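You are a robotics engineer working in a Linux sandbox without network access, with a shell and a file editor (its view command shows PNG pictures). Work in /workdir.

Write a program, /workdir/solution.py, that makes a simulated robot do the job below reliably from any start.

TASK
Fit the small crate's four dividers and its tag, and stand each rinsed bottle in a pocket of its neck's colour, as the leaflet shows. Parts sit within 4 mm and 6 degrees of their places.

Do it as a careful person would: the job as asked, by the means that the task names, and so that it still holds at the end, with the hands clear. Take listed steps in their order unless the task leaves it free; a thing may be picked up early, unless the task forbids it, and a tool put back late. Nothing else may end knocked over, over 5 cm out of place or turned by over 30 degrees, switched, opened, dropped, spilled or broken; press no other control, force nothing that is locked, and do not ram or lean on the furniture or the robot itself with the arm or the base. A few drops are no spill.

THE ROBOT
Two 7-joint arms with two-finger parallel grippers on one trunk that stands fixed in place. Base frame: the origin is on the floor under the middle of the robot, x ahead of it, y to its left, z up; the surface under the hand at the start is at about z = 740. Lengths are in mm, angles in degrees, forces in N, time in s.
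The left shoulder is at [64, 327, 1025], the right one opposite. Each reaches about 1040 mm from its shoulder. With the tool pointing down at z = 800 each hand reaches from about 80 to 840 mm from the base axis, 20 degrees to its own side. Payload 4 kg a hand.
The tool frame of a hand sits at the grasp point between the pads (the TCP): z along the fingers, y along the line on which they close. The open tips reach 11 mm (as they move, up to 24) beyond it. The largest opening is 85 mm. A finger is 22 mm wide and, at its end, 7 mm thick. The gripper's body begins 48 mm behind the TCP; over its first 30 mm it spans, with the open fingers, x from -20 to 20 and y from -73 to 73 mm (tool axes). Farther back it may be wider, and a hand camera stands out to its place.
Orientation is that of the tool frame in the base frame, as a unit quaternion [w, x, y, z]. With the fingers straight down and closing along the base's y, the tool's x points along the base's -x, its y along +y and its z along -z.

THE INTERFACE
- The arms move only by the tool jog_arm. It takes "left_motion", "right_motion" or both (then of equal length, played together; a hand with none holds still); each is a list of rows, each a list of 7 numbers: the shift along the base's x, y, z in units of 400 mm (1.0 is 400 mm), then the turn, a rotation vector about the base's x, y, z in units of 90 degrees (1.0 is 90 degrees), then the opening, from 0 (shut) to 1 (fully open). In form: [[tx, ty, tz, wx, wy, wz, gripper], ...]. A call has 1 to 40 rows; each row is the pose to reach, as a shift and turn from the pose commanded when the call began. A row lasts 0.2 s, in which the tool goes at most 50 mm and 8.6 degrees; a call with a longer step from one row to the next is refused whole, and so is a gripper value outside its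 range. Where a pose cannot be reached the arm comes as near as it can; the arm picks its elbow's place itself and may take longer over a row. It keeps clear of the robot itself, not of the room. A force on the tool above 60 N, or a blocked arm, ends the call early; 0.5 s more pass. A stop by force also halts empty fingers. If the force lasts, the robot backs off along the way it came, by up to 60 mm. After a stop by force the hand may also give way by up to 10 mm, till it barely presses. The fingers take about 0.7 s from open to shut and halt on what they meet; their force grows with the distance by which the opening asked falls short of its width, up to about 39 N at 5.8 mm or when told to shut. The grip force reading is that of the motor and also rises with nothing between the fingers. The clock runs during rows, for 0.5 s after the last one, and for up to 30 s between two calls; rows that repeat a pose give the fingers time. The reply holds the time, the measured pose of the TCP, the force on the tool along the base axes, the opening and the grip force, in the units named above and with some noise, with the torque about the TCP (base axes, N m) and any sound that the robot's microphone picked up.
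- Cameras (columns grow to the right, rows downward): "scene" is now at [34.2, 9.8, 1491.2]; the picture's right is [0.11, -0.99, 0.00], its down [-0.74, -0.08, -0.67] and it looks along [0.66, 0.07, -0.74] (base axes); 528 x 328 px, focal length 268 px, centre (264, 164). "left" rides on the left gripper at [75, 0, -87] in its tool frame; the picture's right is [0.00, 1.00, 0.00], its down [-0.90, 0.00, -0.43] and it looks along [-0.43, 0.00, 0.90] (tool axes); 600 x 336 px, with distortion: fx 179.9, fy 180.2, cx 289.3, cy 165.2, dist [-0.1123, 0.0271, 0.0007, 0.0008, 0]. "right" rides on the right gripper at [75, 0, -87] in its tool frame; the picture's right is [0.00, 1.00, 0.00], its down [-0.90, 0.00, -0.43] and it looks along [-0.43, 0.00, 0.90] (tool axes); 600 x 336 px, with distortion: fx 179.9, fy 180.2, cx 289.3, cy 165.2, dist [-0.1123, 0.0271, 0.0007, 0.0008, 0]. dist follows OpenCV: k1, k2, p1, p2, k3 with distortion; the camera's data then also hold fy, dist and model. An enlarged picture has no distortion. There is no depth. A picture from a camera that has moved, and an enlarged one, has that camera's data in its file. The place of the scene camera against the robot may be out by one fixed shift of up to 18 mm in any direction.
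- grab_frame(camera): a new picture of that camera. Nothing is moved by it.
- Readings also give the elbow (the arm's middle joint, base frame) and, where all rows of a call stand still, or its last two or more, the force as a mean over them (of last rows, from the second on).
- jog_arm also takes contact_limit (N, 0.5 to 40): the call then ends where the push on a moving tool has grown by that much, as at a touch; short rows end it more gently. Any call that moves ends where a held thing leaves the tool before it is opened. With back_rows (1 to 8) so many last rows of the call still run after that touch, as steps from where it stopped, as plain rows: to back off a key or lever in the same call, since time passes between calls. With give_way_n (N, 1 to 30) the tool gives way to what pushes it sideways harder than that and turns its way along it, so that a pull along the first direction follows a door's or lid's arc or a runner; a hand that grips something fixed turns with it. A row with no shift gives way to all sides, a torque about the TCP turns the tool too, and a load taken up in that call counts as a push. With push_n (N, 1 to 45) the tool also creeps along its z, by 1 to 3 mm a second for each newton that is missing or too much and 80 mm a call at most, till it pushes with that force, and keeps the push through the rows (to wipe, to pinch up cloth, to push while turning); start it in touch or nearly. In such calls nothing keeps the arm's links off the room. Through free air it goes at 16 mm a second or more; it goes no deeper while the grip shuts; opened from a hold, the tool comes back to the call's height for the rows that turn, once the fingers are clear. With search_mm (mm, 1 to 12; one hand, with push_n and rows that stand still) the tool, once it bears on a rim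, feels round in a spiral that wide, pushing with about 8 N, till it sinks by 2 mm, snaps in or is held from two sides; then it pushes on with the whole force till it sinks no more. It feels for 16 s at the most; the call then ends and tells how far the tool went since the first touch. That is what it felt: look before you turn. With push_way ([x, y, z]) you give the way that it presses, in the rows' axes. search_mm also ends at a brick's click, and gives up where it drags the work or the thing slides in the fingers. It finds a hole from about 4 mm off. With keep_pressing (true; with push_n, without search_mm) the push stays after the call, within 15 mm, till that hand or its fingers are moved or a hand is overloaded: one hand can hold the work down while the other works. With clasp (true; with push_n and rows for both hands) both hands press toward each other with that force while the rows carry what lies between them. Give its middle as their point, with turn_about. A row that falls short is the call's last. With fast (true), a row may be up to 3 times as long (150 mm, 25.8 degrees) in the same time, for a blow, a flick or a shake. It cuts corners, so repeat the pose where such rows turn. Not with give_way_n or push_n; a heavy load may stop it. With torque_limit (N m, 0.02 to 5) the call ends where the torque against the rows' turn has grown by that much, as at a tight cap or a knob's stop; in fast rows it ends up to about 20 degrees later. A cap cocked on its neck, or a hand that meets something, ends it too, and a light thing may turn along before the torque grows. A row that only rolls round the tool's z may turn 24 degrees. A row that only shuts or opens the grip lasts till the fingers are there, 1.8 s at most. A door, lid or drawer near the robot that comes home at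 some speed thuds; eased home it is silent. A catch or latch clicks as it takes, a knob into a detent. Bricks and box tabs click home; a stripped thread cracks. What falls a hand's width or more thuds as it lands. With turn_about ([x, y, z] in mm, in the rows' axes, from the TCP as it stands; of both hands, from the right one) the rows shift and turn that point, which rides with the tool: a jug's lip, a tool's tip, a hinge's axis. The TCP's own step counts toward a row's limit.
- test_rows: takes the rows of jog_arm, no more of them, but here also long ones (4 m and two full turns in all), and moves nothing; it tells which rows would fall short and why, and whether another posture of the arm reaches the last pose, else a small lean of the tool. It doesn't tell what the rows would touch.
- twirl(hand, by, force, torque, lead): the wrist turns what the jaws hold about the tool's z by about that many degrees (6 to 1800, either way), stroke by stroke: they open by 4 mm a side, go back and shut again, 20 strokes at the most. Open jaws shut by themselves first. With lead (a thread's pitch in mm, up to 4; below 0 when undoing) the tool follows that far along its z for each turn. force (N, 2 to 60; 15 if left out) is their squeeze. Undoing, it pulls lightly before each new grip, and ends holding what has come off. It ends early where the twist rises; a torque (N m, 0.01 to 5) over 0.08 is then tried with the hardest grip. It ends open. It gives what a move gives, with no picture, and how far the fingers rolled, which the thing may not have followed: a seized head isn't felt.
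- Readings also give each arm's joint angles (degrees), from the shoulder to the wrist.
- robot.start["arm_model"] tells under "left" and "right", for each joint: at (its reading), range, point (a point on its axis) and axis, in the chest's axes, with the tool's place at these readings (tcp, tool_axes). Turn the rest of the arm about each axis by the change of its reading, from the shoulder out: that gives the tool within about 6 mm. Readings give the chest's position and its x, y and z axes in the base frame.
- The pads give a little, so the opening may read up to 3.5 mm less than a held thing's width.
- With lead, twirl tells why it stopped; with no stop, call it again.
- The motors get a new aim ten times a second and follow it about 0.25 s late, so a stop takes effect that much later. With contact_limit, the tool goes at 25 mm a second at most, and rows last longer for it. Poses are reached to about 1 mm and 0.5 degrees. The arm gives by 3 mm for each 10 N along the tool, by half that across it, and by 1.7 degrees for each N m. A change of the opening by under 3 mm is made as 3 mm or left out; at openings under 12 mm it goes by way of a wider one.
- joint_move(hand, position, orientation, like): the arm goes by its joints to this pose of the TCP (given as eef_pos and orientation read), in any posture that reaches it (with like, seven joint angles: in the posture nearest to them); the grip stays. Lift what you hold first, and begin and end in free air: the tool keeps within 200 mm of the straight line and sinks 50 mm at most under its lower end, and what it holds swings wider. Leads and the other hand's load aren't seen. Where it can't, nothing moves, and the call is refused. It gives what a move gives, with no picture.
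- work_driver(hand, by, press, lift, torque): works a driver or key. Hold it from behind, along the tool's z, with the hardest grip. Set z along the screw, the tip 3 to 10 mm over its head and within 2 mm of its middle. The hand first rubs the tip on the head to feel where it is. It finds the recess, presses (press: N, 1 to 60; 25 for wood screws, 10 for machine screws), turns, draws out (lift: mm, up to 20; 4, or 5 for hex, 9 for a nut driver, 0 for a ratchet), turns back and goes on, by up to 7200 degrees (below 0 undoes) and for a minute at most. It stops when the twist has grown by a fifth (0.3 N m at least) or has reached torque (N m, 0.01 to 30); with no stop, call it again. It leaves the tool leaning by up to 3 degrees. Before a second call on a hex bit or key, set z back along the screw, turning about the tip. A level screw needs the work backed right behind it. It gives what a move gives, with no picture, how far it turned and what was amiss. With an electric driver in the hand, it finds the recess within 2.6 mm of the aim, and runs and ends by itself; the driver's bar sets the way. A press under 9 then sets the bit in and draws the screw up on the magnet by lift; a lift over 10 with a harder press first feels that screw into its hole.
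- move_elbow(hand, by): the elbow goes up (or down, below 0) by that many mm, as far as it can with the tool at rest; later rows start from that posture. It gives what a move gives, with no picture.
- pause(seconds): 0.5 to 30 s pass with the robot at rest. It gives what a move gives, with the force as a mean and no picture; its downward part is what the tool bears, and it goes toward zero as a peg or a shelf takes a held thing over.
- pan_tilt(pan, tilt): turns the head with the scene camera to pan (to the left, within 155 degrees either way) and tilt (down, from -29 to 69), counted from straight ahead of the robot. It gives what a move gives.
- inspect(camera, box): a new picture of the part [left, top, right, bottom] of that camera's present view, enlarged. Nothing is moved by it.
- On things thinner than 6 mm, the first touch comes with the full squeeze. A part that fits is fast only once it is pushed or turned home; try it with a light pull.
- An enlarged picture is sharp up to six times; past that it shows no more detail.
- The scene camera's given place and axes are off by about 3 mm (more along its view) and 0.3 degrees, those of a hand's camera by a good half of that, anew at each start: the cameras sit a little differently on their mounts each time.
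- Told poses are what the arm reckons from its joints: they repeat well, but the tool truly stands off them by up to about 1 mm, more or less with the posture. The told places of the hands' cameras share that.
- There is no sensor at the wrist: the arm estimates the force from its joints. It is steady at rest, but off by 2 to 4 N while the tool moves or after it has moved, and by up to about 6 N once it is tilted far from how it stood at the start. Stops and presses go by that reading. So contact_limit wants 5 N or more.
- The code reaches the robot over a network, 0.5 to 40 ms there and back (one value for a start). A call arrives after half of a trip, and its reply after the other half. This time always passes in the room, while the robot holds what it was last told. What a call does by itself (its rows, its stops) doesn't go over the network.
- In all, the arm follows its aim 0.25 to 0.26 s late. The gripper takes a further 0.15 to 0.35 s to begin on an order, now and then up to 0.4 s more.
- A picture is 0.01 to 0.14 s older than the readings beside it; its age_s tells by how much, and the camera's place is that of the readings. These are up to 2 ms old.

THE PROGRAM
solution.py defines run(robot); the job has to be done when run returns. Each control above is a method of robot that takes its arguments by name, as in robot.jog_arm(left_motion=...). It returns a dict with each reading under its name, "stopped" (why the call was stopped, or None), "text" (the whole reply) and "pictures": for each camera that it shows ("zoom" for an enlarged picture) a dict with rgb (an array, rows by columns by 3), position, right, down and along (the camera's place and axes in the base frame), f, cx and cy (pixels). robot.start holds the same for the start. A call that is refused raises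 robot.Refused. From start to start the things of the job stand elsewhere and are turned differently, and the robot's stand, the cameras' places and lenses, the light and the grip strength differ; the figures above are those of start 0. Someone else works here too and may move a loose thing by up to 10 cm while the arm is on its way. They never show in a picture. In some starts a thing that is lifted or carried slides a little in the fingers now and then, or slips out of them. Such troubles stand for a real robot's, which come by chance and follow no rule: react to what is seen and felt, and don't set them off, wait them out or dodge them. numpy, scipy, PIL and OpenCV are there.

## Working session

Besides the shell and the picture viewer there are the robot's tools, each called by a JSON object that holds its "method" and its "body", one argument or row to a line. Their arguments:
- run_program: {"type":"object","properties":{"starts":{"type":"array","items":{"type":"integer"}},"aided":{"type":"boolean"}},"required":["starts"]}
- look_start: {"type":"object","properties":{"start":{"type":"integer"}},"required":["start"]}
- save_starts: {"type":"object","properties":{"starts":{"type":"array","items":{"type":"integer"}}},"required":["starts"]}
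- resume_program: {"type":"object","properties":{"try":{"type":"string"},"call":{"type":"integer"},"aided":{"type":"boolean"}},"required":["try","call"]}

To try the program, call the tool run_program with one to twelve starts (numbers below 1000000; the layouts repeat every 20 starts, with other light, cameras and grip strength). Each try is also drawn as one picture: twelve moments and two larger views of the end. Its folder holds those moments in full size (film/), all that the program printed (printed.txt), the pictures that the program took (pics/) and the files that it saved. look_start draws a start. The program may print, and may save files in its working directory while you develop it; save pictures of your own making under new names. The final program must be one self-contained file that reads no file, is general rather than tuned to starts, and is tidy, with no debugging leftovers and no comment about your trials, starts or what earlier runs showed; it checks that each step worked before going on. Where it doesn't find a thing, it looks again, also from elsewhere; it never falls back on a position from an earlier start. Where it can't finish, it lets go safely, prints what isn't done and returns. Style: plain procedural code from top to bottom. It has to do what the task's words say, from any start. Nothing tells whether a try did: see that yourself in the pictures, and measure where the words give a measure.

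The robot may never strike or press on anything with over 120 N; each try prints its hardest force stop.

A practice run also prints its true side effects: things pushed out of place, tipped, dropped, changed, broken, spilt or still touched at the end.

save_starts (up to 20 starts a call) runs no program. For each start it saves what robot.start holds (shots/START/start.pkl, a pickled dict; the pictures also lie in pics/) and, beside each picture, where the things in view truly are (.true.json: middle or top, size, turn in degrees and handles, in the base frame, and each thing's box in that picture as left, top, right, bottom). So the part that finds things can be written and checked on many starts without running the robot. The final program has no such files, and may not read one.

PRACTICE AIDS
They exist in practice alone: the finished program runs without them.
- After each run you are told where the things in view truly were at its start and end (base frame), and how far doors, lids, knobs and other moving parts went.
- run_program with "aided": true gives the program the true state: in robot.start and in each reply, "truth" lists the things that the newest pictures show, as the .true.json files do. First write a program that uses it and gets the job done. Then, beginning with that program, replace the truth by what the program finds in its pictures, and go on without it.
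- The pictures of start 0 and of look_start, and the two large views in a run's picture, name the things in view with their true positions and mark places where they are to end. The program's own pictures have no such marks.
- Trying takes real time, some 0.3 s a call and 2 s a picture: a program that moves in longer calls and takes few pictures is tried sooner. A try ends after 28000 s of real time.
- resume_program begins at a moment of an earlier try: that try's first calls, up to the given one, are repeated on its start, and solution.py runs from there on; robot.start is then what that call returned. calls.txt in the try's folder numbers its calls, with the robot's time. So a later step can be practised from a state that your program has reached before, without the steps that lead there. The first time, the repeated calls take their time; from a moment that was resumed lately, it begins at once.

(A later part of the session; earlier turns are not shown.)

```bash
cd /workdir && ls -la . src runs && cat src/a_base.py
```

```text
.:
total 60
drwxr-xr-x  8 agent agent 4096 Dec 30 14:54 .
drwxr-xr-x 22 root  root  4096 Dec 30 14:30 ..
-rw-r--r--  1 agent agent 1232 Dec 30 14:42 dv.py
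-rw-r--r--  1 agent agent 1500 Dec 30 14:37 kin0.py
-rw-r--r--  1 agent agent 3309 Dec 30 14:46 lib0.py
-rw-r--r--  1 agent agent  571 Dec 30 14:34 mont.py
drwxr-xr-x  2 agent agent 4096 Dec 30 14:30 pics
drwxr-xr-x  7 agent agent 4096 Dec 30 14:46 runs
drwxr-xr-x 22 agent agent 4096 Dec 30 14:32 shots
-rw-r--r--  1 agent agent 6405 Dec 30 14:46 solution.py
drwxr-xr-x  2 agent agent 4096 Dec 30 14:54 src
drwxr-xr-x  3 agent agent 4096 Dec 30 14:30 start0
drwxr-xr-x  2 agent agent 4096 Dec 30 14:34 v

runs:
total 28
drwxr-xr-x 7 agent agent 4096 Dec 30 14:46 .
drwxr-xr-x 8 agent agent 4096 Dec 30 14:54 ..
drwxr-xr-x 3 agent agent 4096 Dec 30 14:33 002_start1
drwxr-xr-x 4 agent agent 4096 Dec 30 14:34 003_start0
drwxr-xr-x 4 agent agent 4096 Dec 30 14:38 004_start7
drwxr-xr-x 4 agent agent 4096 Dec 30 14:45 005_start0
drwxr-xr-x 4 agent agent 4096 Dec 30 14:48 006_start7

src:
total 32
drwxr-xr-x 2 agent agent  4096 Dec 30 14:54 .
drwxr-xr-x 8 agent agent  4096 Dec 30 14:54 ..
-rw-r--r-- 1 agent agent  6997 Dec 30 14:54 a_base.py
-rw-r--r-- 1 agent agent 12451 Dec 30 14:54 b_plan.py
"""Fit the crate's dividers, sort the bottles into it and put its tag in, in the leaflet's order.

Lengths are in mm and angles in degrees, in the robot's base frame. The crate's own frame has
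its origin in the middle of the pockets and x toward the purple end.
"""
import itertools
import math

import cv2
import numpy as np
from scipy.optimize import least_squares
from scipy.sparse.csgraph import dijkstra
from scipy.spatial.transform import Rotation

# ---------------------------------------------------------------------------- the things

TABLE = 740.0
COLOURS = ("green", "orange", "pink", "purple")
PITCH = 69.0                       # from pocket to pocket
RIM = TABLE + 120.0
FLOOR = TABLE + 6.0                # inside the crate
CRATE_HALF = np.array([153.0, 82.0])
HOLDER_X, HOLDER_TOP, HOLDER_FLOOR = 146.3, TABLE + 102.0, TABLE + 75.0
LONG, SHORT, DIVIDER_HEIGHT, THICK = 274.0, 136.0, 110.0, 3.0
TAG_WIDTH, TAG_HEIGHT = 50.0, 75.0
RACK_FLOOR = TABLE + 8.0
RACK_HALF = np.array([150.0, 46.0])
TUB_RIM = TABLE + 70.0
BOTTLE_HEIGHT, BOTTLE_RADIUS, COLLAR_RADIUS = 228.0, 29.0, 18.0
COLLAR_GRIP, BODY_GRIP = 215.0, 100.0      # above the bottle's foot
CLUTTER_TOP = TABLE + 270.0        # nothing on the table is taller

# ---------------------------------------------------------------------------- the robot

UP = np.array([0.0, 0.0, 1.0])
FINGERS_DOWN = np.diag([1.0, -1.0, -1.0])  # the hand's camera is on the far side
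HOME = np.array([0.0, 0.0, 0.0, 70.0, 0.0, 80.0, 0.0])
WRIST_BACK = 309.0                 # from the TCP to the wrist's middle
WRIST_REACH = 715.0                # from the shoulder, with the elbow still a little bent
FULL_OPENING = 85.0
UNFIT = 1000.0                     # the cost from which a route is not taken

S = {}    # the robot, its latest readings and its models
W = {}    # what has been seen of the table


class Setback(Exception):
    """A step did not work; it may be tried again after a new look."""


# ---------------------------------------------------------------------------- geometry

def unit(v):
    return np.asarray(v, float) / np.linalg.norm(v, axis=-1, keepdims=True)


def turn_by(vector):
    """The rotation matrix of a rotation vector in degrees."""
    return Rotation.from_rotvec(vector, degrees=True).as_matrix()


def turn_between(a, b):
    """The rotation vector, in degrees, that takes the frames a to the frames b."""
    return Rotation.from_matrix(b @ np.swapaxes(a, -1, -2)).as_rotvec(degrees=True)


def yawed(angle):
    c, s = math.cos(math.radians(angle)), math.sin(math.radians(angle))
    return np.array([[c, -s, 0.0], [s, c, 0.0], [0.0, 0.0, 1.0]])


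def heading(v):
    return math.degrees(math.atan2(v[1], v[0]))


def wrapped(angle):
    return (angle + 180.0) % 360.0 - 180.0


def frame(z, x):
    """The frame with this z axis whose x axis is nearest to x."""
    z = unit(z)
    x = unit(x - z * np.dot(x, z))
    return np.stack([x, np.cross(z, x), z], axis=1)


def pointing(yaw, tilt=0.0):
    """The tool with its camera toward yaw and its fingers leaning that way by tilt."""
    return yawed(yaw) @ turn_by([0.0, -tilt, 0.0]) @ FINGERS_DOWN


def at_height(p, z):
    return np.array([p[0], p[1], z])


def placed(place, points):
    """Points of a thing's own frame in the base frame; place is its x, y and yaw."""
    return np.asarray(points, float) @ yawed(place[2]).T + [place[0], place[1], 0.0]


def box_distance(points, place, half, top):
    """How far the points are from a box that stands on the table; below 0 inside it."""
    local = (points - [place[0], place[1], 0.0]) @ yawed(place[2])
    d = np.stack([abs(local[..., 0]) - half[0], abs(local[..., 1]) - half[1], local[..., 2] - top], -1)
    return np.linalg.norm(np.maximum(d, 0.0), axis=-1) + np.minimum(d.max(-1), 0.0)


def segment_distance(points, a, b):
    along = np.clip(((points - a) * (b - a)).sum(-1) / (((b - a) ** 2).sum(-1) + 1e-9), 0.0, 1.0)
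    return np.linalg.norm(points - a - along[..., None] * (b - a), axis=-1)


def pocket(crate, colour, side):
    """The middle of a pocket's floor."""
    return placed(crate, [(COLOURS.index(colour) - 1.5) * PITCH, side * PITCH / 2, FLOOR])


# ---------------------------------------------------------------------------- readings and moves

def call(control, **arguments):
    reply = getattr(S["robot"], control)(**arguments)
    if "left_eef_pos" in reply:
        S["now"] = reply
    return reply


def pose(hand):
    w, x, y, z = S["now"][hand + "_orientation"]
    return np.array(S["now"][hand + "_eef_pos"], float), Rotation.from_quat([x, y, z, w]).as_matrix()


def joints(hand):
    return np.array(S["now"][hand + "_joint angles"], float)


def opening(hand):
    return S["now"][hand + "_opening"]


def other(hand):
    return "right" if hand == "left" else "left"


def send(hand, path, **options):
    """Run poses as rows of one call and return why it stopped, if it did."""
    p0, R0 = pose(hand)
    grip = S["grip"][hand] / FULL_OPENING
    rows = [[float(v) for v in (*(p - p0) / 400.0, *turn_between(R0, R) / 90.0, grip)] for p, R in path]
    return call("jog_arm", **{hand + "_motion": rows}, **options)["stopped"]


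def eased(a, b, step):
    """The poses of a straight move from a to b that starts and ends gently."""
    turn = turn_between(a[1], b[1])
    count = math.ceil(max(np.linalg.norm(b[0] - a[0]) / step, np.linalg.norm(turn) / (step / 5.6), 1e-6)) + 2
    speed = np.minimum(np.minimum(np.arange(1, count + 1), np.arange(count, 0, -1)), 3)
    return [(a[0] + f * (b[0] - a[0]), turn_by(f * turn) @ a[1]) for f in np.cumsum(speed) / speed.sum()]


def move(hand, *poses, step=45.0):
    """Go through the poses in straight lines, in free air."""
    for goal in poses:
        path = eased(pose(hand), goal, step)
        for first in range(0, len(path), 22):
            stopped = send(hand, path[first:first + 22])
            if stopped:
                raise Setback(stopped)
        if np.linalg.norm(pose(hand)[0] - goal[0]) > 12.0:
            raise Setback(f"the {hand} hand fell short")


def settle(hand, goal):
    """Go to a pose and take out what the readings show to be left over."""
    move(hand, goal, step=30.0)
    for _ in range(2):
        p, R = pose(hand)
        if np.linalg.norm(p - goal[0]) < 0.5 and np.linalg.norm(turn_between(R, goal[1])) < 0.2:
            break
        send(hand, [goal, goal])


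def feel(hand, goal, limit=7.0):
    """Creep to a pose; True if something was touched on the way."""
    p, R = pose(hand)
    count = math.ceil(np.linalg.norm(goal[0] - p) / 20.0 + 1e-6)
    turn = turn_between(R, goal[1])
    path = [(p + (goal[0] - p) * k / count, turn_by(turn * k / count) @ R) for k in range(1, count + 1)]
    return bool(send(hand, path, contact_limit=limit))


def set_grip(hand, width):
    if abs(width - S["grip"][hand]) > 1.0:
        S["grip"][hand] = width
        send(hand, [pose(hand)] * 2)


def shifted(hand, by):
    p, R = pose(hand)
    return p + by, R
```

```bash
cd /workdir && cat src/b_plan.py && cat lib0.py dv.py mont.py
```

```text
# ---------------------------------------------------------------------------- the arms' model

def read_arm_model(start, hand):
    model = start["arm_model"][hand]
    chest, axes = np.array(start["chest position"]), np.array(start["chest axes"]).T
    spin = np.array([np.cross(np.eye(3), axis) for axis in unit(np.array(model["axis"]) @ axes.T)])
    points = np.array(model["point"]) @ axes.T + chest
    return {"at": np.array(model["at"]), "range": np.array(model["range"]), "points": points,
            "axes": unit(np.array(model["axis"]) @ axes.T), "spin": spin, "spin2": spin @ spin,
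            "tcp": axes @ model["tcp"] + chest, "tool": axes @ np.array(model["tool_axes"]).T,
            "shoulder": at_height(points[0], points[1][2])}


def forward(hand, q):
    """For rows of joint angles: the TCP, the tool's frame, and each joint's point and axis."""
    arm = S["arm"][hand]
    change = np.radians(np.atleast_2d(q) - arm["at"])[..., None, None]
    turns = np.eye(3) + np.sin(change) * arm["spin"] + (1 - np.cos(change)) * arm["spin2"]
    R, t = np.tile(np.eye(3), (len(turns), 1, 1)), np.zeros((len(turns), 3))
    points, axes = np.zeros((2, len(turns), 7, 3))
    for j in range(7):
        points[:, j], axes[:, j] = R @ arm["points"][j] + t, R @ arm["axes"][j]
        R = R @ turns[:, j]
        t = points[:, j] - R @ arm["points"][j]
    return R @ arm["tcp"] + t, R @ arm["tool"], points, axes


def inverse(hand, p, R, q, rounds):
    """Joint angles near q for the poses, by least motion as in jog_arm, and how far they miss."""
    low, high = S["arm"][hand]["range"].T
    for _ in range(rounds):
        tcp, tool, points, axes = forward(hand, q)
        error = np.hstack([(p - tcp) / 300.0, np.radians(turn_between(tool, R))])
        jacobian = np.concatenate([np.cross(axes, tcp[:, None] - points) / 300.0, axes], 2)
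        square = jacobian.transpose(0, 2, 1) @ jacobian + 1e-3 * np.eye(6)
        change = (jacobian @ np.linalg.solve(square, error[..., None]))[..., 0]
        change *= np.minimum(1.0, 0.5 / (abs(change).max(1, keepdims=True) + 1e-9))
        q = np.clip(q + np.degrees(change), low, high)
    return q, 300.0 * np.linalg.norm(error, axis=1)


def hand_balls(width):
    """Balls (x, y, z, radius) in the tool's frame that enclose the hand; the first four are its pads."""
    pairs = [(0, width / 2 + 4, 12, 10), (0, width / 2 + 7, -10, 12), (0, width / 2 + 20, -36, 14),
             (0, 52, -70, 18), (0, 20, -66, 21), (58, 25, -150, 25)]
    single = [(-38, 0, -96, 19), (-38, 0, -122, 19), (82, 0, -104, 27), (0, 0, -115, 41),
              (0, 0, -165, 41), (0, 0, -215, 41), (0, 0, -262, 45), (0, 0, -WRIST_BACK, 50)]
    return np.array([(x, side * y, z, r) for x, y, z, r in pairs for side in (1, -1)] + single, float)


def balls_at(p, R, balls):
    return p[..., None, :] + balls[:, :3] @ np.swapaxes(R, -1, -2)


def link_balls(points):
    """Middles of balls of radius 50 along the upper arm and the forearm."""
    shoulder, elbow, wrist = points[:, 1], points[:, 3], points[:, 5]
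    return np.stack([shoulder + f * (elbow - shoulder) for f in (0.4, 0.6, 0.8, 1.0)]
                    + [elbow + f * (wrist - elbow) for f in (0.25, 0.5, 0.75)], 1)


def arm_balls(hand, q, width):
    """Middles and radii of the balls that enclose a whole arm."""
    tcp, tool, points, _ = forward(hand, q)
    balls = hand_balls(width)
    return (np.concatenate([balls_at(tcp, tool, balls), link_balls(points)], 1),
            np.concatenate([balls[:, 3], np.full(7, 50.0)]))


# ---------------------------------------------------------------------------- choosing routes

def penalty(margin, hard, soft):
    """0 where the margin is ample, growing as it shrinks, and unfit under the hard bound."""
    return 30.0 * np.clip((soft - margin) / (soft - hard), 0.0, 3.0) ** 2 + UNFIT * (margin < hard)


def bottle_distance(points, bottle):
    foot, axis = bottle["foot"], bottle["axis"]
    body = segment_distance(points, foot + 25.0 * axis, foot + 125.0 * axis) - BOTTLE_RADIUS
    neck = segment_distance(points, foot + 125.0 * axis, foot + 213.0 * axis) - COLLAR_RADIUS - 3.0
    return np.minimum(body, neck)


def wall_distance(points):
    """Walls stand left of and behind the table, no nearer than the things on it."""
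    return np.minimum(W["left_bound"] - points[..., 1], W["far_bound"] - points[..., 0])


def clearance(points, radii, spare):
    """How far the balls keep from the bottles, the walls and the robot's mast."""
    gap = np.minimum(wall_distance(points), np.linalg.norm(points[..., :2], axis=-1) - 110.0)
    for bottle in W["bottles"]:
        if bottle is not spare:
            gap = np.minimum(gap, bottle_distance(points, bottle))
    return (gap - radii).min(-1)


def low_clearance(points, radii):
    """How far the balls keep from the table, the crate, the rack and the tub."""
    gap = points[..., 2] - TABLE
    for place, half, top in W["boxes"].values():
        gap = np.minimum(gap, box_distance(points, place, half, top))
    return (gap - radii).min(-1)


def posture_cost(hand, q, width):
    """What speaks against postures: joints near their ends, links near the room or the other arm."""
    low, high = S["arm"][hand]["range"].T
    points, radii = arm_balls(hand, q, width)
    theirs, their_radii = arm_balls(other(hand), joints(other(hand)), opening(other(hand)))
    apart = np.linalg.norm(points[:, :, None] - theirs[0], axis=-1) - radii[:, None] - their_radii
    return (penalty(np.minimum(q - low, high - q).min(1), 4.0, 20.0)
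            + 0.5 * np.minimum(penalty(abs(q[:, 5]), 0.0, 20.0), 60.0)
            + penalty(clearance(points[:, -7:], radii[-7:], None), 0.0, 40.0)
            + penalty(points[:, -7:, 2].min(1) - 50.0 - RIM, 0.0, 40.0)
            + penalty(apart.min((1, 2)), 15.0, 50.0))


def wrist_span(hand, p, R):
    return np.linalg.norm(p - WRIST_BACK * R[..., 2] - S["arm"][hand]["shoulder"], axis=-1)


def within_reach(hand, p, R):
    """The pose, drawn level toward the shoulder as far as the arm's length asks."""
    out = p - WRIST_BACK * R[:, 2] - S["arm"][hand]["shoulder"]
    level = np.hypot(out[0], out[1])
    allowed = math.sqrt(max((WRIST_REACH - 15.0) ** 2 - out[2] ** 2, 100.0 ** 2))
    return p - at_height(out, 0.0) * max(0.0, 1.0 - allowed / level), R


def raised(hand, p, R):
    """The pose, lifted until the whole hand is over everything on the table."""
    balls = hand_balls(FULL_OPENING)
    lowest = (balls_at(p, R, balls)[:, 2] - balls[:, 3]).min()
    return within_reach(hand, p + UP * max(0.0, CLUTTER_TOP + 10.0 - lowest), R)


def sampled(routes):
    """Routes of equally many poses, filled in with poses along their straight moves."""
    P = np.array([[p for p, _ in route] for route in routes])
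    R = np.array([[r for _, r in route] for route in routes])
    places, frames = [P[:, 0]], [R[:, 0]]
    for k in range(1, P.shape[1]):
        shift, turn = P[:, k] - P[:, k - 1], turn_between(R[:, k - 1], R[:, k])
        count = math.ceil(max(np.linalg.norm(shift, axis=1).max() / 35.0,
                              np.linalg.norm(turn, axis=1).max() / 12.0, 0.1))
        for f in np.arange(1, count + 1) / count:
            places.append(P[:, k - 1] + f * shift)
            frames.append(turn_by(f * turn) @ R[:, k - 1])
    return np.stack(places, 1), np.stack(frames, 1)


def hand_cost(hand, routes, width, spare=None):
    """What speaks against routes, as far as the hand alone tells."""
    P, R = sampled(routes)
    balls = hand_balls(width)
    points = balls_at(P, R, balls)
    return (penalty(clearance(points, balls[:, 3], spare).min(1), 1.0, 18.0)
            + penalty(low_clearance(points[..., 4:, :], balls[4:, 3]).min(1), 1.0, 12.0)
            + penalty(WRIST_REACH + 12.0 - wrist_span(hand, P, R).max(1), 0.0, 45.0))


def swing_cost(hand, start, goals):
    """What speaks against going by the joints from one posture to each of the goals."""
    q = (start + np.linspace(0.05, 1.0, 14)[:, None, None] * (goals - start)).reshape(-1, 7)
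    points, radii = arm_balls(hand, q, FULL_OPENING)
    cost = (posture_cost(hand, q, FULL_OPENING)
            + penalty((points[..., 2] - radii).min(1) - CLUTTER_TOP, -20.0, 0.0)
            + penalty((wall_distance(points) - radii).min(1), -10.0, 10.0))
    return cost.reshape(14, -1).max(0) + abs(goals - start).max(1) / 15.0


def seeds(hand, p, R):
    """Postures to search from: the elbow up and swung to either side, the hand rolled both ways."""
    out = p - WRIST_BACK * R[:, 2] - S["arm"][hand]["shoulder"]
    toward = heading(out) * (-1.0 if hand == "left" else 1.0)
    return [[toward + swing, 25.0, 1.2 * swing, 85.0, 0.0, 65.0, roll]
            for swing in (-35.0, 0.0, 25.0, 50.0) for roll in (-110.0, 0.0, 110.0)]


def choose(hand, routes, costs, width, spare=None, from_here=False):
    """The best of the routes: its number, the posture to begin it in and its cost.

    With from_here the routes begin at the present pose, in the present posture; else the arm
    comes down to them from above and may choose its posture there.
    """
    if from_here:
        routes = [[pose(hand)] + route for route in routes]
    else:
        routes = [[raised(hand, *route[0])] + route for route in routes]
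    costs = np.asarray(costs, float) + hand_cost(hand, routes, width, spare)
    best = None, None, UNFIT
    for batch in np.array_split(np.argsort(costs), math.ceil(len(costs) / 24))[:5]:
        if costs[batch[0]] >= best[2]:
            break
        starts = [[joints(hand)] + ([] if from_here else seeds(hand, *routes[i][0])) for i in batch]
        which = np.repeat(np.arange(len(batch)), len(starts[0]))
        P, R = sampled([routes[i] for i in batch])
        first, miss = inverse(hand, P[which, 0], R[which, 0], np.concatenate(starts), 25)
        which, first = which[miss < 2.0], first[miss < 2.0]
        if len(which) == 0:
            continue
        q, worst = first, np.zeros(len(which))
        for k in range(P.shape[1]):
            q, miss = inverse(hand, P[which, k], R[which, k], q, 3)
            worst = np.maximum(worst, posture_cost(hand, q, width) + UNFIT * (miss > 4.0))
        total = costs[batch[which]] + worst
        if not from_here:
            total += np.minimum(swing_cost(hand, joints(hand), first), 15.0 + swing_cost(hand, HOME, first))
        k = total.argmin()
        if total[k] < best[2]:
            best = int(batch[which[k]]), first[k], total[k]
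    return best


def swing(hand, goal, splits=2):
    """Go to a posture by the joints, in shorter legs if the robot refuses the whole."""
    start = joints(hand)
    if abs(goal - start).max() < 1.5:
        return
    tcp, tool, _, _ = forward(hand, goal)
    x, y, z, w = Rotation.from_matrix(tool[0]).as_quat()
    try:
        reply = call("joint_move", hand=hand, position=tcp[0].tolist(), like=goal.tolist(),
                     orientation=[float(w), float(x), float(y), float(z)])
    except S["robot"].Refused as refusal:
        if splits == 0:
            raise Setback(str(refusal))
        swing(hand, (start + goal) / 2, splits - 1)
        swing(hand, goal, splits - 1)
        return
    if reply["stopped"]:
        raise Setback(reply["stopped"])


def rise(hand):
    """Lift the hand over everything on the table."""
    goal = raised(hand, *pose(hand))
    if np.linalg.norm(goal[0] - pose(hand)[0]) > 8.0:
        move(hand, goal)


def go_home(hand):
    if abs(joints(hand) - HOME).max() > 5.0:
        rise(hand)
        swing(hand, HOME)


def begin_route(hand, what, routes, costs, width, spare=None):
    """Choose among the routes, bring the hand to the first pose of the best and return its number."""
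    rise(hand)
    best, posture, _ = choose(hand, routes, costs, width, spare)
    if best is None:
        raise Setback(f"the {hand} hand has no clear way to {what}")
    if swing_cost(hand, joints(hand), posture[None])[0] > 15.0 + swing_cost(hand, HOME, posture[None])[0]:
        swing(hand, HOME)
    set_grip(hand, width)
    swing(hand, posture)
    move(hand, routes[best][0])
    return best


def carry_route(hand, what, routes, costs, spare=None):
    """The number of the best route that goes on from the present posture."""
    best = choose(hand, routes, costs, opening(hand) + 12.0, spare, from_here=True)[0]
    if best is None:
        raise Setback(f"the {hand} hand has no clear way to {what}")
    return best


import numpy as np, cv2, math, pickle
from scipy.spatial.transform import Rotation as Rot

def quat2R(q): return Rot.from_quat([q[1],q[2],q[3],q[0]]).as_matrix()
def R2quat(R):
    q=Rot.from_matrix(R).as_quat(); return [float(q[3]),float(q[0]),float(q[1]),float(q[2])]
def Rz(a): return Rot.from_euler('z',a,degrees=True).as_matrix()
def Ry(a): return Rot.from_euler('y',a,degrees=True).as_matrix()
def Rx(a): return Rot.from_euler('x',a,degrees=True).as_matrix()
DOWN=np.diag([-1.,1.,-1.])
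S={}
def init(robot):
    S['r']=robot; S['last']=robot.start
    for h in ('left','right'):
        S[h]=[np.array(robot.start[h+'_eef_pos'],float),quat2R(robot.start[h+'_orientation']),min(1.0,robot.start[h+'_opening']/85.)]
def go(h,p=None,R=None,g=None,step=40,astep=8,hold=0,**kw):
    p0,R0,g0=S[h]
    p=p0 if p is None else np.array(p,float); R=R0 if R is None else R; g=g0 if g is None else g
    rv=Rot.from_matrix(R@R0.T).as_rotvec(degrees=True)
    n=int(max(1,math.ceil(np.linalg.norm(p-p0)/step),math.ceil(np.linalg.norm(rv)/astep)))
    rows=[[*((p-p0)*k/n/400),*(rv*k/n/90),g] for k in list(range(1,n+1))+[n]*hold]
    r=S['r'].jog_arm(**{h+'_motion':[[float(x) for x in row] for row in rows]},**kw)
    S['last']=r
    if r['stopped']:
        print('STOPPED',r['stopped']); S[h]=[np.array(r[h+'_eef_pos']),quat2R(r[h+'_orientation']),g]
    else: S[h]=[p,R,g]
    print(h,'t',r['time'],'cmd',np.round(p,1),'got',r[h+'_eef_pos'],'F',r[h+'_contact_force'],'M',r[h+'_moment'],'open',r[h+'_opening'],'q',r[h+'_joint angles'])
    return r
def jm(h,p,R,like=None):
    kw={} if like is None else {'like':[float(x) for x in like]}
    r=S['r'].joint_move(hand=h,position=[float(x) for x in p],orientation=R2quat(R),**kw)
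    S['last']=r; S[h]=[np.array(p,float),R,S[h][2]]
    print('JM',h,'t',r['time'],r['stopped'],'cmd',np.round(p,1),'got',r[h+'_eef_pos'],'F',r[h+'_contact_force'],'q',r[h+'_joint angles'],'el',r[h+'_elbow'])
    return r
def proj(c,X):
    d=np.atleast_2d(X)-c['position']; z=d@c['along']; x=d@c['right']/z; y=d@c['down']/z
    if 'dist' in c and c['dist'] is not None:
        k1,k2,p1,p2,k3=c['dist']; r2=x*x+y*y; k=1+k1*r2+k2*r2*r2
        x,y=x*k+2*p1*x*y+p2*(r2+2*x*x),y*k+p1*(r2+2*y*y)+2*p2*x*y
    return np.stack([c['cx']+c['f']*x,c['cy']+c.get('fy',c['f'])*y],1)
def zoom(cam,c,X,mag):
    u,v=proj(c,np.array(X,float))[0]; H,W=c['rgb'].shape[:2]; w,h=W/mag/2,H/mag/2
    u=min(max(u,w),W-w); v=min(max(v,h),H-h)
    r=S['r'].inspect(camera=cam,box=[float(u-w),float(v-h),float(u+w),float(v+h)])
    z=r['pictures']['zoom']; print('zoom',r['text'],z['f'],z['cx'],z['cy'],z['rgb'].shape); return z
def grab(cam): return S['r'].grab_frame(camera=cam)['pictures'][cam]
def weigh(h):
    r=S['r'].pause(seconds=1.0); print('  force',r[h+'_contact_force'],'moment',r[h+'_moment'],'open',r[h+'_opening'],'grip',r[h+'_grasp_force'],'pose',r[h+'_eef_pos'],r[h+'_orientation'])
def truth(cam,names):
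    r=S['r'].grab_frame(camera=cam)
    for t in r['truth']:
        if any(t['name'].startswith(n) for n in names): print('   ',t['name'],t['centre'],t.get('yaw'),t.get('tilt'),t.get('foot_top_z'))
    return r['pictures'][cam]
def frame(z,x):
    z=np.array(z,float)/np.linalg.norm(z); x=np.array(x,float); x=x-z*(x@z); x/=np.linalg.norm(x); return np.stack([x,np.cross(z,x),z],1)
import numpy as np, cv2, json
from lib0 import *
np.set_printoptions(precision=2,suppress=True,linewidth=200)
def load(p):
    c={k:(np.array(v) if isinstance(v,list) else v) for k,v in json.load(open(p+'.json')).items()}
    c['rgb']=cv2.imread(p+'.png')[...,::-1].copy(); return c
def rect(c,o,e1,e2,a,b,res,tick=10):
    A=np.arange(a[0],a[1],res); B=np.arange(b[1],b[0],-res)
    X=o+A[None,:,None]*e1+B[:,None,None]*e2
    uv=proj(c,X.reshape(-1,3)).reshape(len(B),len(A),2).astype(np.float32)-0.5
    im=cv2.remap(c['rgb'][...,::-1].copy(),uv[...,0],uv[...,1],cv2.INTER_CUBIC)
    for t in np.arange(np.ceil(a[0]/tick)*tick,a[1],tick):
        x=int(round((t-a[0])/res)); im[::4,min(x,im.shape[1]-1)]=255; cv2.putText(im,f'{t:g}',(x+1,10),0,0.35,(0,255,255),1)
    for t in np.arange(np.ceil(b[0]/tick)*tick,b[1],tick):
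        y=int(round((b[1]-t)/res)); im[min(y,im.shape[0]-1),::4]=255; cv2.putText(im,f'{t:g}',(1,y-1),0,0.35,(0,255,255),1)
    return im
def tile(ims,ncol):
    H=max(i.shape[0] for i in ims); W=max(i.shape[1] for i in ims)
    nrow=-(-len(ims)//ncol); M=np.zeros((nrow*H,ncol*W,3),np.uint8)
    for k,im in enumerate(ims): M[k//ncol*H:k//ncol*H+im.shape[0],k%ncol*W:k%ncol*W+im.shape[1]]=im
    return M
import sys, cv2, numpy as np
out=sys.argv[1]; ncol=int(sys.argv[2]); sc=float(sys.argv[3]); fs=sys.argv[4:]
ims=[]
for f in fs:
    im=cv2.imread(f); im=cv2.resize(im,None,fx=sc,fy=sc,interpolation=cv2.INTER_CUBIC if sc>=1 else cv2.INTER_AREA)
    cv2.putText(im,f.split('/')[-1][:-4],(3,14),0,0.5,(0,255,255),1); ims.append(im)
H=max(i.shape[0] for i in ims); W=max(i.shape[1] for i in ims)
nrow=-(-len(ims)//ncol); M=np.zeros((nrow*H,ncol*W,3),np.uint8)
for k,im in enumerate(ims): M[k//ncol*H:k//ncol*H+im.shape[0],k%ncol*W:k%ncol*W+im.shape[1]]=im
cv2.imwrite(out,M)
```

```bash
cd /workdir && ls shots/0 shots/0/pics runs/006_start7 runs/006_start7/pics runs/005_start0/pics && cat shots/3/pics/*scene.true.json | head -c 5000; python3 mont.py v/all_scene.png 4 0.9 $(for i in $(seq 0 19); do ls shots/$i/pics/*scene.png; done)
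```

```text
runs/005_start0/pics:
000_left.json
000_left.png
000_right.json
000_right.png
000_scene.json
000_scene.png
012_scene.json
012_scene.png
015_scene.json
015_scene.png
019_scene.json
019_scene.png
025_left.json
025_left.png
026_zoom.json
026_zoom.png
029_left.json
029_left.png
035_left.json
035_left.png
036_zoom.json
036_zoom.png
037_scene.json
037_scene.png
038_zoom.json
038_zoom.png
046_scene.json
046_scene.png
050_right.json
050_right.png
051_zoom.json
051_zoom.png
053_right.json
053_right.png
054_zoom.json
054_zoom.png
059_right.json
059_right.png
065_right.json
065_right.png
069_scene.json
069_scene.png
070_zoom.json
070_zoom.png
076_scene.json
076_scene.png

runs/006_start7:
calls.txt
film
film.png
pics
printed.txt
solution.py

runs/006_start7/pics:
000_left.json
000_left.png
000_right.json
000_right.png
000_scene.json
000_scene.png
008_scene.json
008_scene.png
009_zoom.json
009_zoom.png
013_scene.json
013_scene.png
014_zoom.json
014_zoom.png
017_scene.json
017_scene.png
018_zoom.json
018_zoom.png
021_scene.json
021_scene.png
022_zoom.json
022_zoom.png
028_left.json
028_left.png
029_zoom.json
029_zoom.png
037_left.json
037_left.png
038_zoom.json
038_zoom.png
041_left.json
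041_left.png
042_scene.json
042_scene.png
043_zoom.json
043_zoom.png
047_left.json
047_left.png
050_left.json
050_left.png
059_left.json
059_left.png
062_left.json
062_left.png
066_left.json
066_left.png
069_left.json
069_left.png
070_zoom.json
070_zoom.png
076_right.json
076_right.png
077_zoom.json
077_zoom.png
085_right.json
085_right.png
086_zoom.json
086_zoom.png
090_right.json
090_right.png
091_zoom.json
091_zoom.png
093_right.json
093_right.png
094_zoom.json
094_zoom.png
098_right.json
098_right.png
099_zoom.json
099_zoom.png
102_right.json
102_right.png
103_zoom.json
103_zoom.png
106_right.json
106_right.png
107_zoom.json
107_zoom.png

shots/0:
pics
start.pkl

shots/0/pics:
000_left.json
000_left.png
000_left.true.json
000_right.json
000_right.png
000_right.true.json
000_scene.json
000_scene.png
000_scene.true.json
{"time_s": 0.0, "things": [{"name": "small crate", "centre": [778.0, 255.0, 800.0], "size": [297.0, 164.0, 120.0], "yaw": -87.0, "tilt": 0, "foot_top_z": [740.0, 860.0], "box": [193, 120, 261, 162]}, {"name": "long divider", "centre": [567.0, 182.0, 803.0], "size": [274.0, 3.0, 110.0], "yaw": -69.0, "tilt": 0, "foot_top_z": [748.0, 858.0], "box": [200, 160, 268, 181]}, {"name": "short divider", "centre": [507.0, 244.0, 803.0], "size": [136.0, 3.0, 110.0], "yaw": -69.0, "tilt": 0, "foot_top_z": [748.0, 858.0], "box": [197, 173, 234, 187]}, {"name": "short divider", "centre": [564.0, 95.0, 803.0], "size": [136.0, 3.0, 110.0], "yaw": -69.0, "tilt": 0, "foot_top_z": [748.0, 858.0], "box": [239, 166, 273, 187]}, {"name": "short divider", "centre": [475.0, 232.0, 803.0], "size": [136.0, 3.0, 110.0], "yaw": -69.0, "tilt": 0, "foot_top_z": [748.0, 858.0], "box": [198, 180, 237, 201]}, {"name": "crate tag", "centre": [532.0, 83.0, 785.0], "size": [50.0, 3.0, 75.0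], "yaw": -69.0, "tilt": 0, "foot_top_z": [748.0, 823.0], "box": [252, 180, 265, 191]}, {"name": "green-necked bottle", "centre": [588.0, -172.0, 772.0], "size": [59.0, 56.0, 228.0], "yaw": 98.0, "tilt": 90, "foot_top_z": [744.0, 800.0], "box": [309, 159, 331, 207]}, {"name": "green-necked bottle", "centre": [641.0, 549.0, 854.0], "size": [59.0, 56.0, 228.0], "yaw": 113.0, "tilt": 0, "foot_top_z": [740.0, 968.0], "box": [140, 124, 169, 169]}, {"name": "orange-necked bottle", "centre": [611.0, -322.0, 772.0], "size": [59.0, 56.0, 228.0], "yaw": -82.0, "tilt": 90, "foot_top_z": [732.0, 812.0], "box": [342, 159, 370, 205]}, {"name": "orange-necked bottle", "centre": [612.0, 385.0, 854.0], "size": [59.0, 56.0, 228.0], "yaw": 149.0, "tilt": 0, "foot_top_z": [740.0, 968.0], "box": [181, 131, 202, 177]}, {"name": "pink-necked bottle", "centre": [585.0, -95.0, 772.0], "size": [59.0, 56.0, 228.0], "yaw": 98.0, "tilt": 90, "foot_top_z": [732.0, 812.0], "box": [295, 160, 314, 207]}, {"name": "pink-necked bottle", "centre": [737.0, 480.0, 854.0], "size": [59.0, 56.0, 228.0], "yaw": 174.0, "tilt": 0, "foot_top_z": [740.0, 968.0]}, {"name": "purple-necked bottle", "centre": [607.0, -246.0, 772.0], "size": [59.0, 56.0, 228.0], "yaw": 98.0, "tilt": 90, "foot_top_z": [744.0, 800.0], "box": [328, 159, 353, 206]}, {"name": "purple-necked bottle", "centre": [520.0, 393.0, 854.0], "size": [59.0, 56.0, 228.0], "yaw": 68.0, "tilt": 0, "foot_top_z": [740.0, 968.0], "box": [165, 148, 194, 194]}, {"name": "divider rack", "centre": [535.0, 170.0, 753.0], "size": [300.0, 92.0, 26.0], "yaw": -69.0, "tilt": 0, "foot_top_z": [740.0, 766.0], "box": [202, 178, 276, 207]}, {"name": "small tub", "centre": [598.0, -209.0, 775.0], "size": [370.0, 298.0, 70.0], "yaw": -82.0, "tilt": 0, "foot_top_z": [740.0,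 810.0], "box": [285, 151, 384, 214]}]}
```

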